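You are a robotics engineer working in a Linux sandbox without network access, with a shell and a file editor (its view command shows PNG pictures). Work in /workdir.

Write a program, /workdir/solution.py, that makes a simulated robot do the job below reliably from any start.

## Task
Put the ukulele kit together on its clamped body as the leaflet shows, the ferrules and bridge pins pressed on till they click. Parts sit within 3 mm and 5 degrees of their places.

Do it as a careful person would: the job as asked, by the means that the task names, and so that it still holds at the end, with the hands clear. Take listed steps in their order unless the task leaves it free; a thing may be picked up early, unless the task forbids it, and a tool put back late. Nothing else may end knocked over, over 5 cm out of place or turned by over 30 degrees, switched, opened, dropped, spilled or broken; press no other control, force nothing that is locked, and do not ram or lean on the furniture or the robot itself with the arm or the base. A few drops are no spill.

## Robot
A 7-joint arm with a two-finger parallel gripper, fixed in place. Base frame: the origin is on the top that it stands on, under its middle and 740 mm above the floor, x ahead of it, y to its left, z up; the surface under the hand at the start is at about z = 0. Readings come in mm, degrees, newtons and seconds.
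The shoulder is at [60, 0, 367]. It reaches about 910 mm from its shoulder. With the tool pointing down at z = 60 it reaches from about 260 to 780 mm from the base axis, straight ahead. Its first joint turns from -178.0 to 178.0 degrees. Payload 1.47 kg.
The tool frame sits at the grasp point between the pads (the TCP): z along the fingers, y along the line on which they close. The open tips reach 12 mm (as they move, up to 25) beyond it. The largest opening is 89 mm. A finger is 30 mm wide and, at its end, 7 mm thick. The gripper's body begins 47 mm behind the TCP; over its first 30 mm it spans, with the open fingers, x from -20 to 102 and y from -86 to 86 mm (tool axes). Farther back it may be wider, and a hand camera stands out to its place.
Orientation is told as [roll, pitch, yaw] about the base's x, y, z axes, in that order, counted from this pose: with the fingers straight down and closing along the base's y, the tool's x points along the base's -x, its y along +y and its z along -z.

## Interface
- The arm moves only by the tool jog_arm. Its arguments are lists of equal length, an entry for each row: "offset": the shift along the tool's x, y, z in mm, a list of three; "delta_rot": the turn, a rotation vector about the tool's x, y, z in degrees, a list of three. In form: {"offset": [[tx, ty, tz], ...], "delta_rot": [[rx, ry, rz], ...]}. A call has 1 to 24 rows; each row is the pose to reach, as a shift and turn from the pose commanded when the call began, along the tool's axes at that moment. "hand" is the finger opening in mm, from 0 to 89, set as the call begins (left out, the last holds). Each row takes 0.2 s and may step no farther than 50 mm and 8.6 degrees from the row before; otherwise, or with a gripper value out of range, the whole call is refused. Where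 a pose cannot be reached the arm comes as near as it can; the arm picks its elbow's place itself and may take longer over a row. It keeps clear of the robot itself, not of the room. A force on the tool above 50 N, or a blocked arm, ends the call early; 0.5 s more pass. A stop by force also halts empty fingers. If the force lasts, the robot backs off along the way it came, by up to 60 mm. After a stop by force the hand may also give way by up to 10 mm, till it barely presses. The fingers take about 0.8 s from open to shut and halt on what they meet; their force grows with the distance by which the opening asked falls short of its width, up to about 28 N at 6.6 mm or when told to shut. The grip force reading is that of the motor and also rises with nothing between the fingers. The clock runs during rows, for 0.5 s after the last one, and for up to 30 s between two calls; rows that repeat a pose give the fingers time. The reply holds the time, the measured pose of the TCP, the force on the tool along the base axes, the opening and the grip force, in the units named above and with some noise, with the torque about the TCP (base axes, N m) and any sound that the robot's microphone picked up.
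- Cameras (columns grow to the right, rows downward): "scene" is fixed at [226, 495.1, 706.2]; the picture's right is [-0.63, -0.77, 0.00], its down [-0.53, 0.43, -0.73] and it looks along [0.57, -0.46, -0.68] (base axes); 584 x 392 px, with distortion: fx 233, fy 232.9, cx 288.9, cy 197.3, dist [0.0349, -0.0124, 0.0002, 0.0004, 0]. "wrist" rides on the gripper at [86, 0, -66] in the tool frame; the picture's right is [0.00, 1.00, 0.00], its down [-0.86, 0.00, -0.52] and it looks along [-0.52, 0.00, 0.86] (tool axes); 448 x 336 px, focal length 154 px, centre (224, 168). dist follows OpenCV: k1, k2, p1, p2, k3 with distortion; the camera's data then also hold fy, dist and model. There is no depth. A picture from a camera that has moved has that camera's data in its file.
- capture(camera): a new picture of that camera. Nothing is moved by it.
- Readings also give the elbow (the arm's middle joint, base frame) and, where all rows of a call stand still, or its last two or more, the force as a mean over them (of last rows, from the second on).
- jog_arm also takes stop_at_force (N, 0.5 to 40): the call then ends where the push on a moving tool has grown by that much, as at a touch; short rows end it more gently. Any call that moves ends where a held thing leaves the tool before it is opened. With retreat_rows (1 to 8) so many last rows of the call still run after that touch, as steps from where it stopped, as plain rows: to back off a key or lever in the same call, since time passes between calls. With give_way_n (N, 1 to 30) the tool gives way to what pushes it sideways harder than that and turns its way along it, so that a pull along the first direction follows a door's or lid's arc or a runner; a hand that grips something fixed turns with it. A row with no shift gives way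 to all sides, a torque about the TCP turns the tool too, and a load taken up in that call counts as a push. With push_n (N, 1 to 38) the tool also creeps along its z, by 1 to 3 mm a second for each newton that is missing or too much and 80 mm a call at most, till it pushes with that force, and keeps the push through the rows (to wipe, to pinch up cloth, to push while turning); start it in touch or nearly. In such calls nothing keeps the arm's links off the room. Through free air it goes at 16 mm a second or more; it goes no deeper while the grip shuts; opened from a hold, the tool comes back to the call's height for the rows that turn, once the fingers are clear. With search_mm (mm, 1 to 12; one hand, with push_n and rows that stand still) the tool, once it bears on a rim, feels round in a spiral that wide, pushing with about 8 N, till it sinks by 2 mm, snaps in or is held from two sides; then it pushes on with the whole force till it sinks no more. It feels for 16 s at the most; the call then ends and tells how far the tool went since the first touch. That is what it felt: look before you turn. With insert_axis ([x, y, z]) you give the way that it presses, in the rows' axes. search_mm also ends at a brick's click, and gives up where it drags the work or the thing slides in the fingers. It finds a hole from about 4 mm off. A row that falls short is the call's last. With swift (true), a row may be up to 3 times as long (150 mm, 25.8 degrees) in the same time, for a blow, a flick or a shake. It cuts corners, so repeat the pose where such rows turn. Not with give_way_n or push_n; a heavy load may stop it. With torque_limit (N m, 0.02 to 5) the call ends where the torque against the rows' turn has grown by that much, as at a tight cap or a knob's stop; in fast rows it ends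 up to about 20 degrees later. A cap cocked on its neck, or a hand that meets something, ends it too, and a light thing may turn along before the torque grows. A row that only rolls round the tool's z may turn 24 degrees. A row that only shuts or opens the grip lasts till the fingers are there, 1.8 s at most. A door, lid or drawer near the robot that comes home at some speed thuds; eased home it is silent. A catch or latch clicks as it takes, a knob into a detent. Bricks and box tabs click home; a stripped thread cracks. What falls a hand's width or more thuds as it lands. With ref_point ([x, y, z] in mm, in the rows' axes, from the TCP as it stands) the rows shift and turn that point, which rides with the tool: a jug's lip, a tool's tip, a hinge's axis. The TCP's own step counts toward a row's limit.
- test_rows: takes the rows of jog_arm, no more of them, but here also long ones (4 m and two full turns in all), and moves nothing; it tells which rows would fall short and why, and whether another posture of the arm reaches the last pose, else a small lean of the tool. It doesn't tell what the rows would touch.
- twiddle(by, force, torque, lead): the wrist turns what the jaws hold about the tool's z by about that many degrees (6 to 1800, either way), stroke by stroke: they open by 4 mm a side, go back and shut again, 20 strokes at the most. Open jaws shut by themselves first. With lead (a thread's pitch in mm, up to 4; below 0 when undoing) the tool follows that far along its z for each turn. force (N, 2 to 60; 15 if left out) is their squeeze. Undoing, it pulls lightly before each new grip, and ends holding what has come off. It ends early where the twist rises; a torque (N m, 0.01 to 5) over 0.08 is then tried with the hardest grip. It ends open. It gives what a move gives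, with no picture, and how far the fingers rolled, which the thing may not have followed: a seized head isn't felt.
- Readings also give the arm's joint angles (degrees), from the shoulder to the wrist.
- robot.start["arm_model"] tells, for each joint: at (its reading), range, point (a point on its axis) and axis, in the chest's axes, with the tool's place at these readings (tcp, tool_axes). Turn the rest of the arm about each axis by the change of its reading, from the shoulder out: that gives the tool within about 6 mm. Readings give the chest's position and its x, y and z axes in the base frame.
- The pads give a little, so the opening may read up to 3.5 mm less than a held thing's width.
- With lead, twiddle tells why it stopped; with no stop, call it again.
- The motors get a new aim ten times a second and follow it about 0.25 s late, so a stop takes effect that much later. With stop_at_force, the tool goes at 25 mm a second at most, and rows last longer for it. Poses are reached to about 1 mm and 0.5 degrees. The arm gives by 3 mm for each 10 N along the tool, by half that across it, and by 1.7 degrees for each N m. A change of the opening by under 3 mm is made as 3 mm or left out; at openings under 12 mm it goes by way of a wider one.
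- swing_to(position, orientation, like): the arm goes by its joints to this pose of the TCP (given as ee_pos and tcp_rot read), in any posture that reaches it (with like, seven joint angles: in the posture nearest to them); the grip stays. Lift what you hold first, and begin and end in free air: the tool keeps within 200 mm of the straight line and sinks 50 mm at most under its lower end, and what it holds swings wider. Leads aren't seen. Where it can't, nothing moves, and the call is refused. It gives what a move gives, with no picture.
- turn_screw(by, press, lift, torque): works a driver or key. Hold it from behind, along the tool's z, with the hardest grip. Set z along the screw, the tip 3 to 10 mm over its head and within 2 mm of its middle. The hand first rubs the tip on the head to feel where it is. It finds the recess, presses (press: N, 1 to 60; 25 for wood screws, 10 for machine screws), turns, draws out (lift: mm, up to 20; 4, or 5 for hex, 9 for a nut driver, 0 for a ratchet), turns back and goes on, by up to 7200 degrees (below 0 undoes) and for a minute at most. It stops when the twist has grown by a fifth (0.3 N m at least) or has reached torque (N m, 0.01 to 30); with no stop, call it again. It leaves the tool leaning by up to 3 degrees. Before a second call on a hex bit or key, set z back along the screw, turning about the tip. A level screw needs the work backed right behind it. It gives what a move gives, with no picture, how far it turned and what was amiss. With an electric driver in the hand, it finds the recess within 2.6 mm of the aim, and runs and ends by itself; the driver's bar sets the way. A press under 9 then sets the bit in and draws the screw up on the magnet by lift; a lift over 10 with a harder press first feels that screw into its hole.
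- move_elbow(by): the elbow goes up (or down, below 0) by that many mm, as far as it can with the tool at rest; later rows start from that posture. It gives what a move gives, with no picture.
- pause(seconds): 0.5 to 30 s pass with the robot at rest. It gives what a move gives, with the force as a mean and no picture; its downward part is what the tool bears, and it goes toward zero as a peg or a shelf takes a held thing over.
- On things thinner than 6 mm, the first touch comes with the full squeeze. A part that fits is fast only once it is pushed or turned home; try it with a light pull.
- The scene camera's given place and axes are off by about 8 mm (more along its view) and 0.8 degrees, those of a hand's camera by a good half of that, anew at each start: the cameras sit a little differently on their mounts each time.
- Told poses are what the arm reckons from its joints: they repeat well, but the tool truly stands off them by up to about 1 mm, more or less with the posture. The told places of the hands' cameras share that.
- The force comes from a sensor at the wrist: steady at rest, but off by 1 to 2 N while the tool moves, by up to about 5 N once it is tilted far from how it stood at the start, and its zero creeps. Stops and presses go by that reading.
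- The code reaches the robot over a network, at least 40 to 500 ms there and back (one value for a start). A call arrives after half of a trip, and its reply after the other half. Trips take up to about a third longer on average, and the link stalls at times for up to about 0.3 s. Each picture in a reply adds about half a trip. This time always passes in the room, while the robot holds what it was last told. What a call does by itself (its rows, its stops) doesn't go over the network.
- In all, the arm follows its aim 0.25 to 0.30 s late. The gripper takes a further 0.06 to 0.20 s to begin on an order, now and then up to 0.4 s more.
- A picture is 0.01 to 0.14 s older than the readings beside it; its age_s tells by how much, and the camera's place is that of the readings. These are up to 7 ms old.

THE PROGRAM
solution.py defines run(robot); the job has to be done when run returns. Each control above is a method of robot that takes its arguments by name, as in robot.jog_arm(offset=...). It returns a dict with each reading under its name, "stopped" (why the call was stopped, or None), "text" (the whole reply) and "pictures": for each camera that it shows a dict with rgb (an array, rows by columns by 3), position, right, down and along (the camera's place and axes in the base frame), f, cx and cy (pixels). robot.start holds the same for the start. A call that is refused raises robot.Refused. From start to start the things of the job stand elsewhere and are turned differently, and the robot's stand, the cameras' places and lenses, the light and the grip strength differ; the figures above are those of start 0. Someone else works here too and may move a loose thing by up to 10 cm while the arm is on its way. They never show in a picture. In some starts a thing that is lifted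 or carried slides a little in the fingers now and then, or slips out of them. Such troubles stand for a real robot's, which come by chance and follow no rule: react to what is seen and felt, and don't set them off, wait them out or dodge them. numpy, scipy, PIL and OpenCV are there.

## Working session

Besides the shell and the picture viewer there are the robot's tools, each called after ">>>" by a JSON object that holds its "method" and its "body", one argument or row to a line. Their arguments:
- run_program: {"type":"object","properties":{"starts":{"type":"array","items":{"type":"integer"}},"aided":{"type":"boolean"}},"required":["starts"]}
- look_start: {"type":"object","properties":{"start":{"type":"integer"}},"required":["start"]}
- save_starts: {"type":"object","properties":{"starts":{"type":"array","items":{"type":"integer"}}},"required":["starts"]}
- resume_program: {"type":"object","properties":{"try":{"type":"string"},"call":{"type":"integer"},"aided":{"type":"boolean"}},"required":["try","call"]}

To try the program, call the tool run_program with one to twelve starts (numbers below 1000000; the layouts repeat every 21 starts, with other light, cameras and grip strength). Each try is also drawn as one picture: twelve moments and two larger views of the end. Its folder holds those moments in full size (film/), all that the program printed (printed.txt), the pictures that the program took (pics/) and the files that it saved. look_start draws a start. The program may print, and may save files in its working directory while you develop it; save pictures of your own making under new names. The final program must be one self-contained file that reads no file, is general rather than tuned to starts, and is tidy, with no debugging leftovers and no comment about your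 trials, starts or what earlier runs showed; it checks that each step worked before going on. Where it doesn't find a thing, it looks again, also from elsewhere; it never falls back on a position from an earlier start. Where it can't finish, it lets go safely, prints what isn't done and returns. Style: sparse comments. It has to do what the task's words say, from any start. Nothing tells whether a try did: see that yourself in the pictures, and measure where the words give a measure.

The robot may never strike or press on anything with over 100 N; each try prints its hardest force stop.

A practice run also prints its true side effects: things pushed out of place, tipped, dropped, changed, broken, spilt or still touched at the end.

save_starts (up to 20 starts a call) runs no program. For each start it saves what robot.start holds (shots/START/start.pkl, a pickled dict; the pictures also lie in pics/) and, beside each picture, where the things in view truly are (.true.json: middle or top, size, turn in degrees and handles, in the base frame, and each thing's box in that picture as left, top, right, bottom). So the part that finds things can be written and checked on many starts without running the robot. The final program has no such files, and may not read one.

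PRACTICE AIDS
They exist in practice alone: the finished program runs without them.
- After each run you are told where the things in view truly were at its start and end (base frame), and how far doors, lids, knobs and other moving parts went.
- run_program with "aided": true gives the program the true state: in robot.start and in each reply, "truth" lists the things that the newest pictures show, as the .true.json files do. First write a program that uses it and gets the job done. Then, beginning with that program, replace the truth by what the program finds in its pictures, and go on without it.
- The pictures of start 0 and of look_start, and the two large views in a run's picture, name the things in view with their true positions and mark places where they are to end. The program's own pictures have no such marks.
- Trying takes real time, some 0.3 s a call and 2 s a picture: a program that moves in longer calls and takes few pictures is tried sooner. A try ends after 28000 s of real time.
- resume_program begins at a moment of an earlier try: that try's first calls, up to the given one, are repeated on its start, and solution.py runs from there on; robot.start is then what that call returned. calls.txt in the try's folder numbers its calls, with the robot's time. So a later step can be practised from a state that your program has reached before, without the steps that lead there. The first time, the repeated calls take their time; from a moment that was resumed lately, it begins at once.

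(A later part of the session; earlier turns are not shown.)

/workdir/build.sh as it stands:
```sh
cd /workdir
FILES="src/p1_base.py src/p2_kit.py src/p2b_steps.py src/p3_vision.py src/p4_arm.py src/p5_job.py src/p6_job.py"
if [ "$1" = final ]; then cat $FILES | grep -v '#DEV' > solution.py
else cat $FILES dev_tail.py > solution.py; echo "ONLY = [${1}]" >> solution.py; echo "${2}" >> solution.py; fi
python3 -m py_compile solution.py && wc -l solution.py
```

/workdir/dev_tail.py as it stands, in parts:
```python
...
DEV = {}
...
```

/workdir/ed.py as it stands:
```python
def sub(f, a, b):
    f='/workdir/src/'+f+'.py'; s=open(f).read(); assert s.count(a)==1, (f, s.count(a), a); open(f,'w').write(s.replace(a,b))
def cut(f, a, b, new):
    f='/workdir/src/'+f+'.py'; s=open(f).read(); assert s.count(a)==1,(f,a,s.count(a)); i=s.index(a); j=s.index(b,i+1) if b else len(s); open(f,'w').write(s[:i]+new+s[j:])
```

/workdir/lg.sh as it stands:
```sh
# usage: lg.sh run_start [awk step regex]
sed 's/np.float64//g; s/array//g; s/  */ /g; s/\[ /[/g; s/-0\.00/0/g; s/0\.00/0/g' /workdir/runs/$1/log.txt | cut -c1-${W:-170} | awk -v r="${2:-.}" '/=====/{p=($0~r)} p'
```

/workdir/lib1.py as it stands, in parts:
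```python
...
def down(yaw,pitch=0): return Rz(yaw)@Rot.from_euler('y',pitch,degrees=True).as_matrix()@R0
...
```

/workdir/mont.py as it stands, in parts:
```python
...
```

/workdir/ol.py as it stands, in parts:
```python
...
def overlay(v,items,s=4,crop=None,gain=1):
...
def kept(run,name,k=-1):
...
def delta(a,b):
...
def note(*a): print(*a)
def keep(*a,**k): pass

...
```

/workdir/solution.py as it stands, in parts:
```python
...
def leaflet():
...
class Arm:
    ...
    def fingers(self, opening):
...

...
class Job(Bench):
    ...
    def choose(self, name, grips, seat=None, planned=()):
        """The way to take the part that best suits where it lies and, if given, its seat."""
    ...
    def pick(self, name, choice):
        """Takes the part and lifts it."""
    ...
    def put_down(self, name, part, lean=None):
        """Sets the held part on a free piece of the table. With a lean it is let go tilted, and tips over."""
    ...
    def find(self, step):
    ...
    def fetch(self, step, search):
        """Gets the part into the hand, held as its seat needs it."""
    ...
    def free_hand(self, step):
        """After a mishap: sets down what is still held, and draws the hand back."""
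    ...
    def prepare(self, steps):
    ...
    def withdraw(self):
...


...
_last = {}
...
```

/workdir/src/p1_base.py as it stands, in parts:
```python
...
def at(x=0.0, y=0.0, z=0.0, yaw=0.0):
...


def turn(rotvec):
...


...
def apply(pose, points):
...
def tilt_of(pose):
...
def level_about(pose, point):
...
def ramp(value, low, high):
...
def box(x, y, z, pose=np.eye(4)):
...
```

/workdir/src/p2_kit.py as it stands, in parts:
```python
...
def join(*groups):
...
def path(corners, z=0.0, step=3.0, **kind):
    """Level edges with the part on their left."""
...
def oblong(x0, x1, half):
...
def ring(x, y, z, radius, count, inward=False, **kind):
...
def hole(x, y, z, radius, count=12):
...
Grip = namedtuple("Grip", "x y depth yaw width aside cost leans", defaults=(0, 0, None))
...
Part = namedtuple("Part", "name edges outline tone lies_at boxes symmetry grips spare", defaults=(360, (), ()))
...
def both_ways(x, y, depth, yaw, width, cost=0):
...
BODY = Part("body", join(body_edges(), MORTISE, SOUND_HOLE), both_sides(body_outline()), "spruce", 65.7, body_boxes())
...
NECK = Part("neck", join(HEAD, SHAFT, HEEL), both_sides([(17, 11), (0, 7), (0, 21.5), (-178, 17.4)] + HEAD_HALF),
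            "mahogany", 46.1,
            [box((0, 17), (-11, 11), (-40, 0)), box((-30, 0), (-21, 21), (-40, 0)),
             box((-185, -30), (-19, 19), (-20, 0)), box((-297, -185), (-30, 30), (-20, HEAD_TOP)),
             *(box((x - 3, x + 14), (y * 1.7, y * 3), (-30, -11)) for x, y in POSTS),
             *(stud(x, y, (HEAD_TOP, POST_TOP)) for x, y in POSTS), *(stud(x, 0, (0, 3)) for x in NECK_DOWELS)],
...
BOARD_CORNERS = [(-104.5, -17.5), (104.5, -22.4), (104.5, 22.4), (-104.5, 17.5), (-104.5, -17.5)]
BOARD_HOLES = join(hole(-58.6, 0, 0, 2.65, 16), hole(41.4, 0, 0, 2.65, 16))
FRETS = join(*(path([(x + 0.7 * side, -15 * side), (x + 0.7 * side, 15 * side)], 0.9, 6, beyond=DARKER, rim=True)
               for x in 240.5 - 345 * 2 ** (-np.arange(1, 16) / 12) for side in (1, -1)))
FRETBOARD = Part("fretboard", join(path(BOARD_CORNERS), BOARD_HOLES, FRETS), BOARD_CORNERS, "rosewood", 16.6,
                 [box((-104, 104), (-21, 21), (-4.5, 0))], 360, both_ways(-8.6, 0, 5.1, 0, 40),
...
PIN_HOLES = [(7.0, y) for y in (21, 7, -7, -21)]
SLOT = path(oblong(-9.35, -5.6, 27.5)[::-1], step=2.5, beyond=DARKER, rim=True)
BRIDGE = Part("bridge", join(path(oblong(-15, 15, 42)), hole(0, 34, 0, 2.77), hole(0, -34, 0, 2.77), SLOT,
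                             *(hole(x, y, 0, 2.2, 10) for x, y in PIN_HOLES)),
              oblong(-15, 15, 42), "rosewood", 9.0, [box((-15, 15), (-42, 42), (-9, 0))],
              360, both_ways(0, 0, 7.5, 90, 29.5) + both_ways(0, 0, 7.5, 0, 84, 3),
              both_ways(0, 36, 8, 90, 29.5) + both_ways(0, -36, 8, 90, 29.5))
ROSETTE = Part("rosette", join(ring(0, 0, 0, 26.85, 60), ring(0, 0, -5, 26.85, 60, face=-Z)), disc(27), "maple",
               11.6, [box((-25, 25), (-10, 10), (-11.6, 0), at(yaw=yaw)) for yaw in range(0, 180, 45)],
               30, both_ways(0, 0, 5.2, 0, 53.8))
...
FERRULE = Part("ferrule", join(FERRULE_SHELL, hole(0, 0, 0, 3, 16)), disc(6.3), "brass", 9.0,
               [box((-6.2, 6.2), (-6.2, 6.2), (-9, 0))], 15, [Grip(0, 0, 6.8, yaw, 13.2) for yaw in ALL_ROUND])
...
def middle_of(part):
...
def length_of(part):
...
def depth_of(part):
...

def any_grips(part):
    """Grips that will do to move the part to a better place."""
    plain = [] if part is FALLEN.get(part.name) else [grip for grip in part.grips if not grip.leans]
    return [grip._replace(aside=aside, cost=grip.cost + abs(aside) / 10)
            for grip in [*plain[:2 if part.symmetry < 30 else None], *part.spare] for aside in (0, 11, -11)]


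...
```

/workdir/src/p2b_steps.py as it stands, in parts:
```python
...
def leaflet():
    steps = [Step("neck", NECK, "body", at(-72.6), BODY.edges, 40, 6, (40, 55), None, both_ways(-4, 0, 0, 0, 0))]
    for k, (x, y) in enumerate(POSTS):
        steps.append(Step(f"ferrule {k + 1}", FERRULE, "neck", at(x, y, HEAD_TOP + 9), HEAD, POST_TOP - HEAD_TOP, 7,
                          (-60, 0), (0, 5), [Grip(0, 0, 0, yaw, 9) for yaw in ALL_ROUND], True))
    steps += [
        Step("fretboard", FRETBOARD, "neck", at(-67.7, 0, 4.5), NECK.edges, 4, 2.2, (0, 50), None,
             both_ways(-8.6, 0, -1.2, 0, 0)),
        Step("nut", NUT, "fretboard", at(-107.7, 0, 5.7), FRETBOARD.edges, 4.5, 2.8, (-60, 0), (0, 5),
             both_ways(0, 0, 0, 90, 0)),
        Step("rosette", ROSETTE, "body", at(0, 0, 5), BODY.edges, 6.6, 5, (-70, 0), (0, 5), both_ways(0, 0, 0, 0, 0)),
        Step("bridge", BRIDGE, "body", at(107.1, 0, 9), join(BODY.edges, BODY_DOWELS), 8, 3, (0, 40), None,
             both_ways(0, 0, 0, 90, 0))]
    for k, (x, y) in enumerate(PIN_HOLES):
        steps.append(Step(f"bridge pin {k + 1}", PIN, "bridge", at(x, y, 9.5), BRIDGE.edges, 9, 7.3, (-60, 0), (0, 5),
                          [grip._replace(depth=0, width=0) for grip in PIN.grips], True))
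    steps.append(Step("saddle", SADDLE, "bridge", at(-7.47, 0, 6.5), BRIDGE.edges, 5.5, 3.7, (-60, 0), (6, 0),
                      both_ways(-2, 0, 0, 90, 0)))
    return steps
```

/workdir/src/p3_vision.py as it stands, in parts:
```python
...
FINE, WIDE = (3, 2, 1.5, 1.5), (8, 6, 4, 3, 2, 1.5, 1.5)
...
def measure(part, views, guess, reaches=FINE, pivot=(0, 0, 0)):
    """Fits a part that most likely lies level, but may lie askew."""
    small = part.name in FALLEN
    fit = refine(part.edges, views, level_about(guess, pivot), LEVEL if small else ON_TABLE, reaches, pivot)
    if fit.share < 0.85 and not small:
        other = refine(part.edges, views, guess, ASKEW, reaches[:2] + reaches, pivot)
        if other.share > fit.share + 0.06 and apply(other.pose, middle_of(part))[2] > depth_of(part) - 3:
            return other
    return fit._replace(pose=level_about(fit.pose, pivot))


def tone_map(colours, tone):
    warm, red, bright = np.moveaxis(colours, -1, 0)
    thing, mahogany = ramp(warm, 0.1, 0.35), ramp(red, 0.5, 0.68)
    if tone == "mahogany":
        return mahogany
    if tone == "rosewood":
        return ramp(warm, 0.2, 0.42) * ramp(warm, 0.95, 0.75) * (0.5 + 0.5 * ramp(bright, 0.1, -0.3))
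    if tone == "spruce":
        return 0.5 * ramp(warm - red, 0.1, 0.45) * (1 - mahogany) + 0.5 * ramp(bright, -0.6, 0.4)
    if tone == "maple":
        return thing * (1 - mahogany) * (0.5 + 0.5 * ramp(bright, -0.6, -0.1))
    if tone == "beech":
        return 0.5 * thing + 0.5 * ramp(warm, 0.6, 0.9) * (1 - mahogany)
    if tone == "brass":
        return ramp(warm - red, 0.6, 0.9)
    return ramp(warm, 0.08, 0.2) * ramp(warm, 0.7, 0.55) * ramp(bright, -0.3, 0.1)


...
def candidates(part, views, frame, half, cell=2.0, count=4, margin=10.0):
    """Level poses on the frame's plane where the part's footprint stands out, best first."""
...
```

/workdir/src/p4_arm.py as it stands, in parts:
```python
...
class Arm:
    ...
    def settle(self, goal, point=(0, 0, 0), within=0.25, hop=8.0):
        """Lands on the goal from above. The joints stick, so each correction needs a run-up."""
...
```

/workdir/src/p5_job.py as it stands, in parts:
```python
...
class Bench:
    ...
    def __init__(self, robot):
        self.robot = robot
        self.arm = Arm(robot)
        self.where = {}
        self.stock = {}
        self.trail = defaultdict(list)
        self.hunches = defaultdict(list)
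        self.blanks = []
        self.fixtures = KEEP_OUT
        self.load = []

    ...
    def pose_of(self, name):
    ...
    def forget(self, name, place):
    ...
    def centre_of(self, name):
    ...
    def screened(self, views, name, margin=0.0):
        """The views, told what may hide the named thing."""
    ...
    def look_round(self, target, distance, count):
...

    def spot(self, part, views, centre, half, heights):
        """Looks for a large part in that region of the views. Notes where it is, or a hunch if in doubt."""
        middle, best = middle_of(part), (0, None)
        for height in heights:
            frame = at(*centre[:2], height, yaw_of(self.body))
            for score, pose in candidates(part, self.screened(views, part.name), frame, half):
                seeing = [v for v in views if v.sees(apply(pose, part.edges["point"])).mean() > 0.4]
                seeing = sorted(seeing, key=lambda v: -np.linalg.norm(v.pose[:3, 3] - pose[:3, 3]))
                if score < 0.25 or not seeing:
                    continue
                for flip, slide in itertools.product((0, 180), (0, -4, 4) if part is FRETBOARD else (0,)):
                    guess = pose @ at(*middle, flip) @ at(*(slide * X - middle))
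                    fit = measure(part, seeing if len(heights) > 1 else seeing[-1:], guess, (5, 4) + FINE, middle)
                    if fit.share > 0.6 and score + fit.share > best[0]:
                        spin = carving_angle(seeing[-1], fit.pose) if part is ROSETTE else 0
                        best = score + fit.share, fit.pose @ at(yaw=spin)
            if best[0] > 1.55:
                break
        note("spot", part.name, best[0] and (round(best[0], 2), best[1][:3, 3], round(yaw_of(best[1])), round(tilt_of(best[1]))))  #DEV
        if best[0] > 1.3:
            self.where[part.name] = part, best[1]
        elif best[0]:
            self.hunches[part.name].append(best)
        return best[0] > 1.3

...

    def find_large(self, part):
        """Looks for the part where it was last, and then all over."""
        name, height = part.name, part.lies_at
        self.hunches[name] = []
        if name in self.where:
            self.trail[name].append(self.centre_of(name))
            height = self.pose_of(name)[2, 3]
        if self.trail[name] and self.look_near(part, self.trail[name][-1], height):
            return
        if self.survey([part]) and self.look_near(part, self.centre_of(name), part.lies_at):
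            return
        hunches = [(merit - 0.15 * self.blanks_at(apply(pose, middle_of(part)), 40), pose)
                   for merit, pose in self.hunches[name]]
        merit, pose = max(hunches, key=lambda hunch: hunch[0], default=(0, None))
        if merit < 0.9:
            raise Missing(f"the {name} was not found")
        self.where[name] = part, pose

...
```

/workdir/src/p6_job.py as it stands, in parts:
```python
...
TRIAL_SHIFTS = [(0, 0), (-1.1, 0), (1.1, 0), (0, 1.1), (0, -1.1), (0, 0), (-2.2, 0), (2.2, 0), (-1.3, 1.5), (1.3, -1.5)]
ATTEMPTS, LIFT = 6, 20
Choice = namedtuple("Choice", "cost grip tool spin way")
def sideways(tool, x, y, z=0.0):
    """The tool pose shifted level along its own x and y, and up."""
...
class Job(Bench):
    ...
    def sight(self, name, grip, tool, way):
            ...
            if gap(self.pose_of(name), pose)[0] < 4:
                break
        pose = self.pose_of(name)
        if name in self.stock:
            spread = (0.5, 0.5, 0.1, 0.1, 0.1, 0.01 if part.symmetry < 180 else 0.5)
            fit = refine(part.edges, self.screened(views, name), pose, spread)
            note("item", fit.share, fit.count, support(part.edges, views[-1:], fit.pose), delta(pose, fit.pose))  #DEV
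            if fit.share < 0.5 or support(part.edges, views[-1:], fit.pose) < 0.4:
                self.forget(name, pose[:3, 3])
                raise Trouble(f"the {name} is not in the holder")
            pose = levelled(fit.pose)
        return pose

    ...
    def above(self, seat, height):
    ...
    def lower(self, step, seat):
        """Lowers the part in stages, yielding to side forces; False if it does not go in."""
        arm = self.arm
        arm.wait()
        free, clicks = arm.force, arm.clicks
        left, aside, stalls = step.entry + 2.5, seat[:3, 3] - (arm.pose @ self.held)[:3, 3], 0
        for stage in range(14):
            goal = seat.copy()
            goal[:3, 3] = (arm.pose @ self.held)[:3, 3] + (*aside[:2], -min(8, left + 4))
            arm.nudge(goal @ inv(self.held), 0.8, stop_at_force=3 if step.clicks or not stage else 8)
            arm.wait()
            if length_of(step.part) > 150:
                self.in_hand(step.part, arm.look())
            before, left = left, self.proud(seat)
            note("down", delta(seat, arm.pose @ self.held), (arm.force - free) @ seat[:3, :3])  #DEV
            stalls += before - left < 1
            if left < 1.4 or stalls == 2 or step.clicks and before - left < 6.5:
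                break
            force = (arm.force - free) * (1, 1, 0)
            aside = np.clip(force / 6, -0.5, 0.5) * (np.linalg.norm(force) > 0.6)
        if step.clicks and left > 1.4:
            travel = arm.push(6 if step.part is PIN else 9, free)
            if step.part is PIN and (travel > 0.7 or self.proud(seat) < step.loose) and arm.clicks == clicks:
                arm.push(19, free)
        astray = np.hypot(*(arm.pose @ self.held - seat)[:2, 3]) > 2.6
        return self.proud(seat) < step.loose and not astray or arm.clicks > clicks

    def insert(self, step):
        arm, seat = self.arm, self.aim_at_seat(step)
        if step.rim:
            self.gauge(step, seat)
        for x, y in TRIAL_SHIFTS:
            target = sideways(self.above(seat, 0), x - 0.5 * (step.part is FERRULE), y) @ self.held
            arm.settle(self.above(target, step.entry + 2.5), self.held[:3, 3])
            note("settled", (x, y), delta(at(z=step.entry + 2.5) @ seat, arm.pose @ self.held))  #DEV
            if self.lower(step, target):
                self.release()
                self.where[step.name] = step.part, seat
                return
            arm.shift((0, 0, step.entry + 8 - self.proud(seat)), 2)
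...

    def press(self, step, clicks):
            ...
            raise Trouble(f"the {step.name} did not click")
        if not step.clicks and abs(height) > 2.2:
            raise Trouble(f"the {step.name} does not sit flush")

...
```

View /workdir/v/a.png

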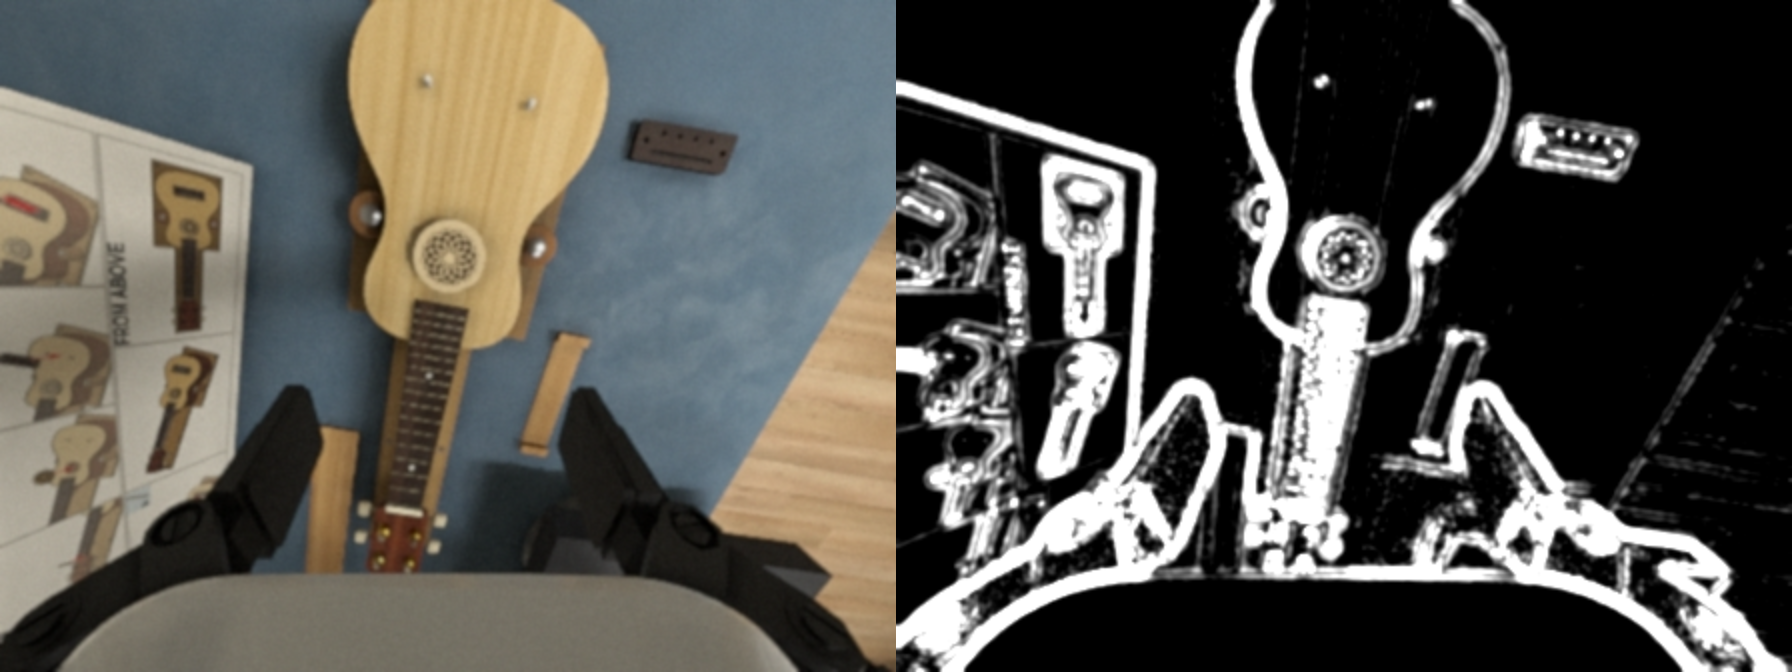

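```bash
cd /workdir; cp -r src src_old4; cat > e1.py <<'E'
from ed import *
# vision
sub('p3_vision','''        if other.share > fit.share + 0.06 and apply(other.pose, middle_of(part))[2] > depth_of(part) - 3:
            return other''','''        rise = np.ptp(np.array(part.outline) @ other.pose[2, :2])
        if other.share > fit.share + 0.06 and rise > 5.5 and other.pose[2, 3] > depth_of(part) - 3:
            return other''')
sub('p3_vision','''    if tone == "brass":''','''    if tone == "carving":
        return ramp(cv2.GaussianBlur(np.abs(bright - cv2.GaussianBlur(bright, (0, 0), 2)), (0, 0), 1), 0.02, 0.1)
    if tone == "brass":''')
# kit
sub('p2_kit','''FRETBOARD = Part("fretboard", join(path(BOARD_CORNERS), BOARD_HOLES, FRETS),''','''BOARD_BLANK = join(path(BOARD_CORNERS), BOARD_HOLES)
FRETBOARD = Part("fretboard", join(BOARD_BLANK, FRETS),''')
sub('p2_kit','''BRIDGE = Part("bridge", join(path(oblong(-15, 15, 42)), hole(0, 34, 0, 2.77), hole(0, -34, 0, 2.77), SLOT,
                             *(hole(x, y, 0, 2.2, 10) for x, y in PIN_HOLES)),
              oblong(-15, 15, 42), "rosewood", 9.0, [box((-15, 15), (-42, 42), (-9, 0))],
              360, both_ways''','''BRIDGE_BLANK = join(path(oblong(-15, 15, 42)), hole(0, 34, 0, 2.77), hole(0, -34, 0, 2.77),
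                    *(hole(x, y, 0, 2.2, 10) for x, y in PIN_HOLES))
BRIDGE = Part("bridge", join(BRIDGE_BLANK, SLOT), oblong(-15, 15, 42), "rosewood", 9.0,
              [box((-15, 15), (-42, 42), (-9, 0))], 360, both_ways''')
sub('p2_kit','''def any_grips(part):''','''def overturned(part, underside, grips):
    return part._replace(edges=underside, grips=grips, spare=[*part.grips, *part.spare])


# These are taken by one end, swung past the upright and let go, so that they tip over onto their other face.
FACE_DOWN = {lie.name: lie for lie in (
    overturned(FRETBOARD, BOARD_BLANK, [Grip(98, 0, 4.6, 0, 44.6, -11, 0, (-22, 80))]),
    overturned(BRIDGE, BRIDGE_BLANK, [Grip(0, y, 8, yaw, 29.5, -10, 0, (-28, 78)) for y, yaw in ((36, 90), (-36, 270))]),
    overturned(ROSETTE._replace(symmetry=15),
               join(ring(0, 0, 0, 22.45, 50), ring(0, 0, -6.6, 26.85, 60), ring(0, 0, -11.6, 26.85, 60, face=-Z)),
               [Grip(0, 0, 11, 0, 53.8, -11, 0, (-33, 65))]))}


def any_grips(part):''')
sub('p2b_steps','both_ways(-8.6, 0, -1.2, 0, 0)','both_ways(-8.6, 0, -0.6, 0, 0)')
sub('p2b_steps','BODY.edges, 6.6, 5, (-70, 0)','BODY.edges, 6.6, 3.2, (-70, 0)')
# bench
sub('p5_job','''        self.blanks = []
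''','''        self.blanks = []
        self.lifted = set()
''')
sub('p5_job','''    def spot(self, part, views, centre, half, heights):''','''    def fit_large(self, part, views, guess, reaches):
        """(lie, fit) of a large part. Once it has been lifted, it may lie face down."""
        lies = [part] + ([FACE_DOWN[part.name]] if part.name in self.lifted & FACE_DOWN.keys() else [])
        fits = [(lie, measure(lie, views, guess, reaches, middle_of(part))) for lie in lies]
        return max(fits, key=lambda option: option[1].count * (option[1].share - 0.5))

    def spot(self, part, views, centre, half, heights):''')
sub('p5_job','''            for score, pose in candidates(part, self.screened(views, part.name), frame, half):''','''            look = part._replace(tone="carving") if part is ROSETTE and height > BODY.lies_at else part
            for score, pose in candidates(look, self.screened(views, part.name), frame, half):''')
sub('p5_job','''                    fit = measure(part, seeing if len(heights) > 1 else seeing[-1:], guess, (5, 4) + FINE, middle)''','''                    _, fit = self.fit_large(part, seeing if len(heights) > 1 else seeing[-1:], guess, (5, 4) + FINE)''')
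sub('p5_job','''    def find_large(self, part):
        """Looks for the part where it was last, and then all over."""''','''    def find_large(self, part):
        self.search_for(part)
        if part.name in self.lifted:
            views = self.look_round(self.centre_of(part.name), 120 + length_of(part) / 4, 2)
            if views:
                lie, fit = self.fit_large(part, self.screened(views, part.name), self.pose_of(part.name), (4,) + FINE)
                note("face", lie is part, fit.share, fit.count, fit.pose[:3, 3], tilt_of(fit.pose)); keep("face" + part.name, views, pose=fit.pose)  #DEV
                if fit.share > 0.6:
                    self.where[part.name] = lie, fit.pose

    def search_for(self, part):
        """Looks for a large part where it was last, and then all over."""''')
# job
sub('p6_job','''ATTEMPTS, LIFT = 6, 20''','''NECK_SHIFTS = [(-0.5, 0), (-1, 0.6), (-1, -0.6), (-1.8, 0)]
ATTEMPTS, LIFT = 6, 20''')
sub('p6_job','''        self.forget(name, pose[:3, 3])
        self.pinch''','''        self.forget(name, pose[:3, 3])
        self.lifted.add(name)
        self.pinch''')
sub('p6_job','''            stalls += before - left < 1
''','''            stalls += 2 if step.part is NECK and left > step.entry - 1.2 else before - left < 1
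''')
sub('p6_job','''        for x, y in TRIAL_SHIFTS:
            target = sideways(self.above(seat, 0), x - 0.5 * (step.part is FERRULE), y) @ self.held
            arm.settle(self.above(target, step.entry + 2.5), self.held[:3, 3])
            note("settled", (x, y), delta''','''        for target in self.trial_seats(step.part, seat):
            arm.settle(self.above(target, step.entry + 2.5), self.held[:3, 3])
            note("settled", delta(seat, target)[:2], delta''')
sub('p6_job','''    def insert(self, step):''','''    def trial_seats(self, part, seat):
        """The places to try in turn. Each miss tips the neck or the rosette in the fingers, so they get few."""
        if part is NECK:
            return [seat @ at(x, y) for x, y in NECK_SHIFTS]
        return [sideways(self.above(seat, 0), x - 0.5 * (part is FERRULE), y) @ self.held
                for x, y in TRIAL_SHIFTS[:3 if part is ROSETTE else None]]

    def insert(self, step):''')
sub('p6_job','''        if not step.clicks and abs(height) > 2.2:''','''        if not step.clicks and not -3.5 < height < 2:''')
E
python3 e1.py; cat exp3.py; sh build.sh ''
```

```text
def run(robot):
    job, steps = Job(robot), leaflet()
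    job.prepare(steps); S = {s.name: s for s in steps}; DEV.update(job=job)
    real = Job.seat
    def seat(self, step):
        return real(self, step) if step.base in ("body",) or step.base in DONE else seat(self, S[step.base]) @ step.seat
    Job.seat = seat; DONE = []
    for name, rounds in PLAN:
        step = S[name]; note("=====", name, job.arm.reading["time_s"])
        if not rounds:
            if "pin" in name: DROPS[name] = "tumble"
            try: job.fit_part(step); DONE.append(name); print(name, "ok")
            except Trouble as t: print(name, "FAILED", t)
            continue
        try:
            job.fetch(step, False)
            for k in range(rounds):
                DEV["round"] = k
                if k in ALT: ALT[k]()
                try: force_drop(job, name, step.part, "tumble")
                except Dropped: job.free_hand(step)
                for attempt in range(2):
                    try: job.fetch(step, False); print(name, k, "ok"); break
                    except Trouble as t: note("TROUBLE", t); print(name, k, t); job.free_hand(step)
                else: break
            if job.held is not None: job.put_down(name, step.part)
        except Trouble as t: print(name, "FAILED", t); job.free_hand(step)
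ALT = {}
2152 solution.py
```

```bash
cd /workdir; cat > e1.py <<'E'
from ed import *
sub('p2_kit','''    return part._replace(edges=underside, grips=grips, spare=[*part.grips, *part.spare])''','''    spare = [grip._replace(depth=grips[0].depth) for grip in (*part.grips, *part.spare)]
    return part._replace(edges=underside, grips=grips, spare=spare)''')
E
python3 e1.py; cat > exp6.py <<'E'

def run(robot):
    job, steps = Job(robot), leaflet()
    job.prepare(steps); S = {s.name: s for s in steps}; DEV.update(job=job)
    real = Job.seat
    def seat(self, step):
        return real(self, step) if step.base in ("body",) else seat(self, S[step.base]) @ step.seat
    Job.seat = seat
    for name in PLAN:
        step = S[name]; note("=====", name, job.arm.reading["time_s"])
        try:
            for k in range(3):
                job.find(step)
                grips = FACE_DOWN[name].grips
                if name == "rosette": grips = [grips[0]._replace(leans=(-33, 80))]
                c = job.choose(name, grips)
                if c.grip: break
                job.pick(name, job.choose(name, any_grips(step.part))); job.put_down(name, step.part)
            job.pick(name, c); job.put_down(name, step.part, c.grip.leans[1])
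            note("--- flipped", job.arm.reading["time_s"])
            job.arm.fingers(89)
            vs = job.look_round(job.trail[name][-1] * (1, 1, 0), 170, 2); keep("flipped" + name, vs, truth=_last.get("truth"), place=job.trail[name][-1])
            for attempt in range(2):
                try: job.fetch(step, False); print(name, "ok"); break
                except Trouble as t: note("TROUBLE", t); print(name, t); job.free_hand(step)
            if job.held is not None: job.put_down(name, step.part); job.find(step)
        except Trouble as t: print(name, "FAILED", t); note("TROUBLE", t); job.free_hand(step)
    job.withdraw()
E
sh build.sh '' 'DEV["short"]=1'; cat exp6.py >> solution.py; echo 'PLAN=["bridge","rosette","fretboard"]' >> solution.py
```

```text
2153 solution.py
```

>>> {"method": "run_program", "body": {
  "starts": [0,2,3,16,11,13],
  "aided": true
}}

```text
start 0: the program ran to its end; ended at 892 s after 563 calls; force stops 0; side effects: none; picture: runs/030_start0/film.png
truly, at the start (base frame, mm): ukulele neck middle [593.0, 31.0, 31.0], turned -135.0 degrees; fretboard middle [272.0, 150.0, 15.0], turned -111.0 degrees; bridge middle [432.0, 358.0, 5.0], turned -69.0 degrees; carved rosette middle [611.0, 213.0, 6.0], turned -114.0 degrees; bone nut middle [224.0, -408.0, 18.0], turned -59.0 degrees; bone saddle middle [244.0, -441.0, 19.0], turned -59.0 degrees; parts holder middle [194.0, -359.0, 8.0], turned -149.0 degrees; mug middle [233.0, -643.0, 48.0], turned -45.0 degrees
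truly, at the end (base frame, mm): ukulele neck middle [593.0, 31.0, 31.0], turned -135.0 degrees; fretboard middle [390.0, 247.0, 3.0], turned 121.0 degrees; bridge middle [452.0, 309.0, 5.0], turned 33.0 degrees; carved rosette middle [617.0, 280.0, 6.0], turned -166.0 degrees; bone nut middle [224.0, -408.0, 18.0], turned -59.0 degrees; bone saddle middle [244.0, -441.0, 19.0], turned -59.0 degrees; fretboard rest middle [273.0, 151.0, 6.0], turned -111.0 degrees; neck rest middle [591.0, 29.0, 14.0], turned -135.0 degrees
bridge ok
rosette ok
fretboard the fingers did not get hold of the fretboard
fretboard ok

start 2: the program ran to its end; ended at 806 s after 474 calls; force stops 0; side effects: none; picture: runs/030_start2/film.png
truly, at the start (base frame, mm): ukulele neck middle [398.0, 499.0, 31.0], turned -89.0 degrees; fretboard middle [105.0, 344.0, 15.0], turned -72.0 degrees; bridge middle [112.0, 544.0, 5.0], turned 1.0 degrees; carved rosette middle [184.0, 528.0, 6.0], turned -69.0 degrees; bone nut middle [421.0, -79.0, 18.0], turned 14.0 degrees; bone saddle middle [458.0, -70.0, 19.0], turned 14.0 degrees; bridge pin middle [268.0, -96.0, 14.0], turned -76.0 degrees; brass ferrule middle [342.0, -78.0, 18.0], turned -76.0 degrees; brass ferrule middle [352.0, -116.0, 18.0], turned -76.0 degrees; bridge pin middle [303.0, -87.0, 14.0], turned -76.0 degrees; brass ferrule middle [377.0, -69.0, 18.0], turned -76.0 degrees; bridge pin middle [313.0, -126.0, 14.0], turned -76.0 degrees; brass ferrule middle [387.0, -108.0, 18.0], turned -76.0 degrees; leaflet middle [585.0, 309.0, 133.0], turned -94.0 degrees; neck rest middle [398.0, 496.0, 14.0], turned -89.0 degrees
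truly, at the end (base frame, mm): ukulele neck middle [398.0, 499.0, 31.0], turned -89.0 degrees; fretboard middle [102.0, 539.0, 3.0], turned 30.0 degrees; bridge middle [434.0, -242.0, 5.0], turned -180.0 degrees; carved rosette middle [401.0, 268.0, 6.0], turned -60.0 degrees; fretboard rest middle [104.0, 345.0, 6.0], turned -72.0 degrees; neck rest middle [398.0, 496.0, 14.0], turned -89.0 degrees
bridge ok
rosette ok
fretboard ok

start 3: the program ran to its end; ended at 1418 s after 891 calls; force stops 0; side effects: none; picture: runs/030_start3/film.png
truly, at the start (base frame, mm): ukulele neck middle [365.0, 373.0, 31.0], turned -89.0 degrees; fretboard middle [189.0, 250.0, 15.0], turned -94.0 degrees; bridge middle [51.0, 444.0, 5.0], turned -18.0 degrees; carved rosette middle [143.0, 438.0, 6.0], turned -57.0 degrees; bone nut middle [425.0, -268.0, 18.0], turned -25.0 degrees; bone saddle middle [459.0, -284.0, 19.0], turned -25.0 degrees; brass ferrule middle [364.0, -218.0, 18.0], turned -115.0 degrees; brass ferrule middle [347.0, -254.0, 18.0], turned -115.0 degrees; brass ferrule middle [397.0, -233.0, 18.0], turned -115.0 degrees; brass ferrule middle [380.0, -269.0, 18.0], turned -115.0 degrees; leaflet middle [585.0, 216.0, 133.0], turned -85.0 degrees; neck rest middle [365.0, 370.0, 14.0], turned -89.0 degrees
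truly, at the end (base frame, mm): ukulele neck middle [365.0, 373.0, 31.0], turned -89.0 degrees; fretboard middle [310.0, -342.0, 3.0], turned 0.0 degrees; bridge middle [220.0, 527.0, 5.0], turned 60.0 degrees; carved rosette middle [100.0, 468.0, 6.0], turned 120.0 degrees; bone nut middle [425.0, -268.0, 18.0], turned -25.0 degrees; bone saddle middle [459.0, -284.0, 19.0], turned -25.0 degrees; brass ferrule middle [364.0, -218.0, 18.0], turned -115.0 degrees; brass ferrule middle [347.0, -254.0, 18.0], turned -115.0 degrees; brass ferrule middle [397.0, -233.0, 18.0], turned -115.0 degrees; brass ferrule middle [380.0, -269.0, 18.0], turned -115.0 degrees; parts holder middle [372.0, -244.0, 8.0], turned -115.0 degrees; mug middle [620.0, -390.0, 48.0], turned 0.0 degrees
bridge ok
rosette ok
fretboard the fretboard could not be taken the right way up
fretboard the fretboard could not be taken the right way up

start 16: the program ran to its end; ended at 671 s after 414 calls; force stops 0; side effects: none; picture: runs/030_start16/film.png
truly, at the start (base frame, mm): ukulele neck middle [647.0, -385.0, 31.0], turned -176.0 degrees; fretboard middle [495.0, -94.0, 15.0], turned -177.0 degrees; bridge middle [733.0, -53.0, 5.0], turned -57.0 degrees; carved rosette middle [682.0, -167.0, 6.0], turned 174.0 degrees; bone nut middle [91.0, -433.0, 18.0], turned -66.0 degrees; bone saddle middle [106.0, -468.0, 19.0], turned -66.0 degrees; brass ferrule middle [78.0, -356.0, 18.0], turned -156.0 degrees; brass ferrule middle [42.0, -372.0, 18.0], turned -156.0 degrees; bridge pin middle [62.0, -319.0, 14.0], turned -156.0 degrees; brass ferrule middle [93.0, -389.0, 18.0], turned -156.0 degrees; brass ferrule middle [56.0, -405.0, 18.0], turned -156.0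 degrees; parts holder middle [67.0, -380.0, 8.0], turned -156.0 degrees; leaflet middle [515.0, -576.0, 133.0], turned -179.0 degrees
truly, at the end (base frame, mm): ukulele neck middle [647.0, -385.0, 31.0], turned -176.0 degrees; fretboard middle [618.0, -131.0, 3.0], turned -120.0 degrees; bridge middle [499.0, -191.0, 5.0], turned 120.0 degrees; carved rosette middle [708.0, -100.0, 6.0], turned 40.0 degrees; bone nut middle [91.0, -433.0, 18.0], turned -66.0 degrees; bone saddle middle [106.0, -468.0, 19.0], turned -66.0 degrees; brass ferrule middle [78.0, -356.0, 18.0], turned -156.0 degrees; brass ferrule middle [42.0, -372.0, 18.0], turned -156.0 degrees; brass ferrule middle [56.0, -405.0, 18.0], turned -156.0 degrees; fretboard rest middle [497.0, -94.0, 6.0], turned -177.0 degrees; neck rest middle [644.0, -385.0, 14.0], turned -176.0 degrees
bridge ok
rosette the rosette is not where it was
rosette ok
fretboard ok

start 11: the program ran to its end; ended at 725 s after 343 calls; force stops 0; side effects: none; picture: runs/030_start11/film.png
truly, at the start (base frame, mm): ukulele neck middle [465.0, -474.0, 31.0], turned 133.0 degrees; fretboard middle [531.0, -153.0, 15.0], turned 128.0 degrees; bridge middle [688.0, -286.0, 5.0], turned -99.0 degrees; carved rosette middle [727.0, -451.0, 6.0], turned 117.0 degrees; bone nut middle [180.0, 68.0, 18.0], turned -137.0 degrees; bone saddle middle [152.0, 42.0, 19.0], turned -137.0 degrees; bridge pin middle [304.0, 157.0, 14.0], turned 133.0 degrees; bridge pin middle [277.0, 186.0, 14.0], turned 133.0 degrees; bridge pin middle [278.0, 132.0, 14.0], turned 133.0 degrees; parts holder middle [222.0, 107.0, 8.0], turned 133.0 degrees
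truly, at the end (base frame, mm): ukulele neck middle [465.0, -474.0, 31.0], turned 133.0 degrees; fretboard middle [629.0, -205.0, 3.0], turned -120.0 degrees; bridge middle [753.0, -344.0, 5.0], turned -104.0 degrees; carved rosette middle [416.0, 8.0, 6.0], turned 60.0 degrees; bone nut middle [180.0, 68.0, 18.0], turned -137.0 degrees; bone saddle middle [152.0, 42.0, 19.0], turned -137.0 degrees; fretboard rest middle [532.0, -154.0, 6.0], turned 128.0 degrees; neck rest middle [463.0, -472.0, 14.0], turned 133.0 degrees
bridge FAILED the bridge is not where it was
rosette ok
fretboard ok

start 13: the program ran to its end; ended at 814 s after 420 calls; force stops 0; side effects: none; picture: runs/030_start13/film.png
truly, at the start (base frame, mm): ukulele neck middle [383.0, -38.0, 31.0], turned -94.0 degrees; fretboard middle [97.0, -241.0, 15.0], turned -88.0 degrees; bridge middle [172.0, -10.0, 5.0], turned -21.0 degrees; carved rosette middle [248.0, 72.0, 6.0], turned -95.0 degrees; bone nut middle [294.0, -665.0, 18.0], turned 9.0 degrees; bone saddle middle [332.0, -659.0, 19.0], turned 9.0 degrees; brass ferrule middle [216.0, -658.0, 18.0], turned -81.0 degrees; brass ferrule middle [222.0, -697.0, 18.0], turned -81.0 degrees; brass ferrule middle [251.0, -652.0, 18.0], turned -81.0 degrees; brass ferrule middle [258.0, -691.0, 18.0], turned -81.0 degrees; leaflet middle [572.0, -270.0, 133.0], turned -94.0 degrees; neck rest middle [383.0, -40.0, 14.0], turned -94.0 degrees
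truly, at the end (base frame, mm): ukulele neck middle [383.0, -38.0, 31.0], turned -94.0 degrees; fretboard middle [130.0, -372.0, 7.0], turned 60.0 degrees; bridge middle [86.0, -470.0, 5.0], turned 92.0 degrees; carved rosette middle [400.0, -282.0, 6.0], turned 120.0 degrees; bone nut middle [294.0, -665.0, 18.0], turned 9.0 degrees; bone saddle middle [332.0, -659.0, 19.0], turned 9.0 degrees; brass ferrule middle [216.0, -658.0, 18.0], turned -81.0 degrees; brass ferrule middle [222.0, -697.0, 18.0], turned -81.0 degrees; brass ferrule middle [251.0, -652.0, 18.0], turned -81.0 degrees; brass ferrule middle [258.0, -691.0, 18.0], turned -81.0 degrees; fretboard rest middle [97.0, -240.0, 6.0], turned -88.0 degrees; parts holder middle [237.0, -674.0, 8.0], turned -81.0 degrees
bridge FAILED the bridge is not where it was
rosette ok
fretboard ok
```

```bash
cd /workdir; for s in 0 2 3 16 11 13; do echo "#### $s"; W=135 sh lg.sh 030_start$s '= (bridge|rosette|fretboard)' | grep  '=====\|^face\|^---\|TROUBLE\|!! [0-9]\|^put down\|^source' | cut -c1-110 | awk '/^source/{printf "s%s ",$2; next} /^put down/{printf "put(%s) ",$8; next} {print}' ; done
```

```text
#### 0
===== bridge 54.5
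s0.99 put(78.00]) --- flipped 140.1
face False 0.98 270 [465.30 350.77 9.57] 0.0
s0.97 put(78.00]) face True 0.98 366 [461.36 349.25 9.39] 0.0
s0.99 put(0]) face True 0.99 366 [453.34 309.72 10.38] 0.0
===== rosette 280.1
s1.0 put(80]) --- flipped 330.8
face False 0.69 199 [610.76 245.82 10.45] 9.7
s0.69 put(65.00]) face True 0.94 120 [566.73 285.18 11.64] 0.0
s0.93 put(0]) face True 0.94 120 [602.14 286.67 11.60] 0.0
===== fretboard 461.7
s0.86 put(-1.00]) face True 0.88 604 [389.79 245.21 5.69] 0.0
s0.82 put(80])  !! 566.5 ['heard: thud'] 52.4 [506.7, 349.7, 193.7]
--- flipped 569.1
face False 0.91 373 [481.16 393.22 7.74] 0.0
s1.0 put(80])  !! 643.1 ['heard: thud'] 52.4 [530.8, 351.1, 191.2]
face False 1.0 240 [511.85 287.29 9.87] 10.91
s0.88 TROUBLE the fingers did not get hold of the fretboard
face False 1.0 304 [528.03 296.48 5.83] 0.0
s0.98 put(0]) face False 0.88 371 [390.88 244.83 6.94] 0.0
s1.0 put(80])  !! 817.6 ['heard: thud'] 52.4 [506.2, 350.3, 194.4]
face True 0.92 675 [477.86 392.60 6.21] 0.0
s0.96 put(0]) face True 0.95 610 [390.26 245.36 5.25] 0.0
#### 2
===== bridge 48.6
s0.98 put(78.00]) --- flipped 125.9
face False 1.0 242 [224.81 632.94 9.25] 0.0
s0.97 put(78.00]) face True 1.0 338 [432.09 -265.88 9.23] 0.0
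s0.99 put(0]) face True 1.0 338 [434.11 -242.00 9.44] 0.0
===== rosette 281.8
s1.0 put(80]) --- flipped 334.2
face False 0.74 199 [60.20 573.66 10.46] 8.12
s0.65 put(65.00]) face True 0.95 120 [65.05 592.36 11.43] 0.0
s0.93 put(0]) face True 0.96 120 [401.32 268.13 11.52] 0.0
===== fretboard 480.1
s0.89 put(0]) face True 0.88 608 [309.45 -241.01 5.22] 0.0
s0.77 put(80])  !! 608.1 ['heard: thud'] 52.4 [107.7, 520.4, 194.3]
--- flipped 610.8
face False 0.87 309 [64.03 548.85 7.71] 0.0
s1.0 put(80])  !! 695.6 ['heard: thud'] 52.4 [126.0, 538.8, 192.0]
face True 0.88 601 [179.31 552.56 5.22] 0.0
s0.89 put(-1.00]) face True 0.89 606 [102.08 539.49 5.27] 0.0
#### 3
===== bridge 52.8
s0.98 put(78.00]) --- flipped 127.0
face False 1.0 242 [197.22 514.23 8.99] 0.0
s0.98 put(78.00]) face True 1.0 366 [195.84 510.96 9.13] 0.0
s0.99 put(0]) face True 1.0 338 [219.37 527.81 8.63] 0.0
===== rosette 273.1
s1.0 put(80]) --- flipped 322.1
face False 0.7 199 [99.42 483.60 9.94] 7.9
s0.67 put(65.00]) face False 0.68 184 [129.48 485.24 17.23] 10.69
s0.73 put(65.00]) face True 0.94 120 [132.93 472.22 10.90] 0.0
s0.94 put(0]) face True 0.97 120 [100.03 468.27 11.00] 0.0
===== fretboard 533.4
s0.85 put(0]) face True 0.91 610 [310.02 -341.53 4.95] 0.0
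s0.68 put(80]) --- flipped 648.2
face False 0.85 375 [425.44 -366.17 8.17] 0.0
s0.98 s0.98 put(0]) face False 0.98 307 [311.24 -341.08 4.95] 0.0
s0.97 put(0]) face False 0.99 307 [309.51 -342.24 5.19] 0.0
s0.99 put(0]) face False 0.99 307 [311.47 -340.91 4.80] 0.0
s0.99 put(0]) face False 0.99 307 [310.87 -341.05 4.91] 0.0
s0.99 put(0]) face False 0.99 307 [311.03 -341.43 4.80] 0.0
s0.99 put(0]) face False 0.99 307 [310.56 -341.27 4.92] 0.0
s0.98 put(0]) TROUBLE the fretboard could not be taken the right way up
face False 0.99 307 [311.08 -341.72 4.92] 0.0
s0.98 put(0]) face False 1.0 307 [310.24 -341.50 5.03] 0.0
s1.0 put(0]) face False 0.99 307 [311.32 -342.09 5.00] 0.0
s0.99 put(0]) face False 1.0 307 [310.32 -340.86 4.93] 0.0
s0.98 put(0]) face False 0.99 307 [310.36 -341.10 4.95] 0.0
s0.98 put(0]) face False 0.99 307 [310.58 -341.71 5.17] 0.0
s0.97 put(0]) face False 1.0 307 [310.23 -341.26 5.28] 0.0
s0.98 put(0]) TROUBLE the fretboard could not be taken the right way up
#### 16
===== bridge 43.4
s0.98 put(78.00]) --- flipped 131.4
face True 1.0 366 [595.59 -158.65 9.16] 0.0
s0.98 put(0]) face True 1.0 338 [499.38 -191.00 9.17] 0.0
===== rosette 206.9
s0.99 put(80]) --- flipped 273.8
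face False 0.72 199 [682.44 -117.12 10.35] 8.51
s0.55 TROUBLE the rosette is not where it was
face True 0.86 120 [681.35 -114.80 6.40] 0.0
s0.88 put(0]) face True 0.7 120 [708.29 -100.32 7.33] 0.0
===== fretboard 393.4
s0.89 put(0]) face True 0.85 610 [618.54 -129.53 4.88] 0.0
s0.76 put(80])  !! 508.3 ['heard: thud'] 52.4 [618.3, -135.7, 193.3]
--- flipped 511.1
face False 0.99 309 [619.54 -83.21 5.74] 0.0
s0.98 put(80])  !! 586.9 ['heard: thud'] 52.4 [606.1, -180.4, 192.4]
face True 0.83 610 [577.26 -219.07 11.43] 3.54
s0.88 put(0]) face True 0.84 673 [618.65 -129.95 5.03] 0.0
#### 11
===== bridge 50.4
s0.16 TROUBLE the bridge is not where it was
===== rosette 104.8
s0.9 put(80]) --- flipped 169.2
face False 0.65 198 [469.47 -31.38 11.47] 0.0
s0.66 put(65.00]) face True 0.93 120 [649.63 -321.61 11.35] 0.0
s0.94 put(0]) face True 0.96 120 [416.81 8.42 11.26] 0.0
===== fretboard 322.1
s0.71 put(80])  !! 384.1 ['heard: thud'] 52.4 [574.0, -309.0, 193.5]
--- flipped 387.0
face False 0.96 373 [556.08 -345.71 13.28] 0.0
s0.97 put(80]) face True 0.84 607 [554.54 -351.31 13.77] 0.0
s0.78 put(0]) face True 0.76 673 [629.58 -204.37 5.63] 0.0
#### 13
===== bridge 46.2
s0.98 put(53.00]) face False 0.0 270 [98.06 -550.36 11.36] 0.0
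s0.03 TROUBLE the bridge is not where it was
===== rosette 224.1
s1.0 put(80]) --- flipped 291.6
face False 0.71 198 [70.86 -472.40 20.17] 0.0
s0.72 put(65.00]) face True 0.97 120 [70.17 -474.45 19.84] 0.0
s0.98 put(0]) face True 0.99 120 [400.11 -282.66 11.47] 0.0
===== fretboard 448.6
s0.8 put(80])  !! 503.0 ['heard: thud'] 52.5 [77.5, -473.0, 193.0]
--- flipped 506.1
face False 0.86 309 [38.91 -505.59 10.67] 0.0
s0.92 put(80]) face True 0.92 589 [152.43 -484.35 5.62] 0.0
s0.94 put(0]) face True 0.92 603 [129.59 -371.87 10.32] 2.9
s0.96 put(0]) face True 0.92 603 [129.01 -371.21 10.02] 2.88
```

```bash
cd /workdir; W=135 sh lg.sh 030_start13 '= bridge' | head -30; cat > t2.py <<'E'
from ol import *
ims=[]
for run in ('030_start0','030_start16','030_start11'):
    d=kept(run,'facerosette',0); vs=d['views']
    t=kept(run,'flippedrosette',0)['truth']; print([x for x in t if 'rosette' in x['name']])
    p=level_about(d['pose'],(0,0,0)); p[2,3]=11.6
    ims.append(np.vstack([overlay(v,[(FACE_DOWN['rosette'].edges,p)],s=5,crop=90) for v in vs]))
cv2.imwrite('v/a.png',np.hstack(ims))
E
python3 t2.py
```

```text
===== bridge 46.2
 straighten 0 [-2.00 -26.00 42.00 169.00 4.00 58.00 -30] [19.00 -21.00 17.00 169.00 -8.00 58.00 -20]
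spot bridge ((1.64), ([172.31, -10.17, 9.48]), -21, 0)
choose 18.35 (0, 36, 8, 270, 29.5, 0, 0.0, None) 0 [16.00 135.00 29.00 54.00 0 52.00] True slant
 straighten 341.17 [-14.00 -35.00 56.00 130 -5.00 113.00 136.00] [36.00 -18.00 15.00 129.00 -13.00 117.00 159.00]
source 0.98 0.69 356 [0.08 0.12 -0.03 0 0 -0.24] [172.43 -10.09 9.45]
at [0.19 0.35 -0.09 -0.24 -0.10 0.19] [1.30 0.70 0.10]
closed 28.8 27.8 [1.50 0.70 0.20]
 straighten 226.2 [43.00 -45.00 -68.00 111.00 -41.00 90 24.00] [-48.00 -8.00 -2.00 114.00 -1.00 74.00 -10]
put down [-91.00 551.00 29.00 271.00 0 53.00] [97.77 -551.07 9.44]
spot bridge ((1.84), ([98.15, -550.29, 9.79]), 90, 0)
 straighten 20 [-44.00 47.00 -38.00 103.00 -3.00 45.00 -72.00] [-60 42.00 -20 103.00 -22.00 47.00 -60]
face False 0.0 270 [98.06 -550.36 11.36] 0.0
choose 4.89 (0, 36, 8, 90, 29.5, -10, 0, (-28, 78)) 0 [-90 551.00 31.00 90 0 -28.00] True 
source 0.03 -0.13 336 [0.08 0.55 4.58 0 0 1.26] [97.60 -550.22 14.38]
TROUBLE the bridge is not where it was
[{'name': 'carved rosette', 'centre': [607.0, 248.0, 6.0], 'size': [54.0, 54.0, 12.0], 'yaw': -22.0, 'tilt': 180, 'foot_top_z': [0.0, 12.0]}]
[{'name': 'carved rosette', 'centre': [681.0, -115.0, 6.0], 'size': [54.0, 54.0, 12.0], 'yaw': 8.0, 'tilt': 180, 'foot_top_z': [0.0, 12.0]}]
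[{'name': 'carved rosette', 'centre': [469.0, -31.0, 6.0], 'size': [54.0, 54.0, 12.0], 'yaw': -26.0, 'tilt': 180, 'foot_top_z': [0.0, 12.0]}]
```

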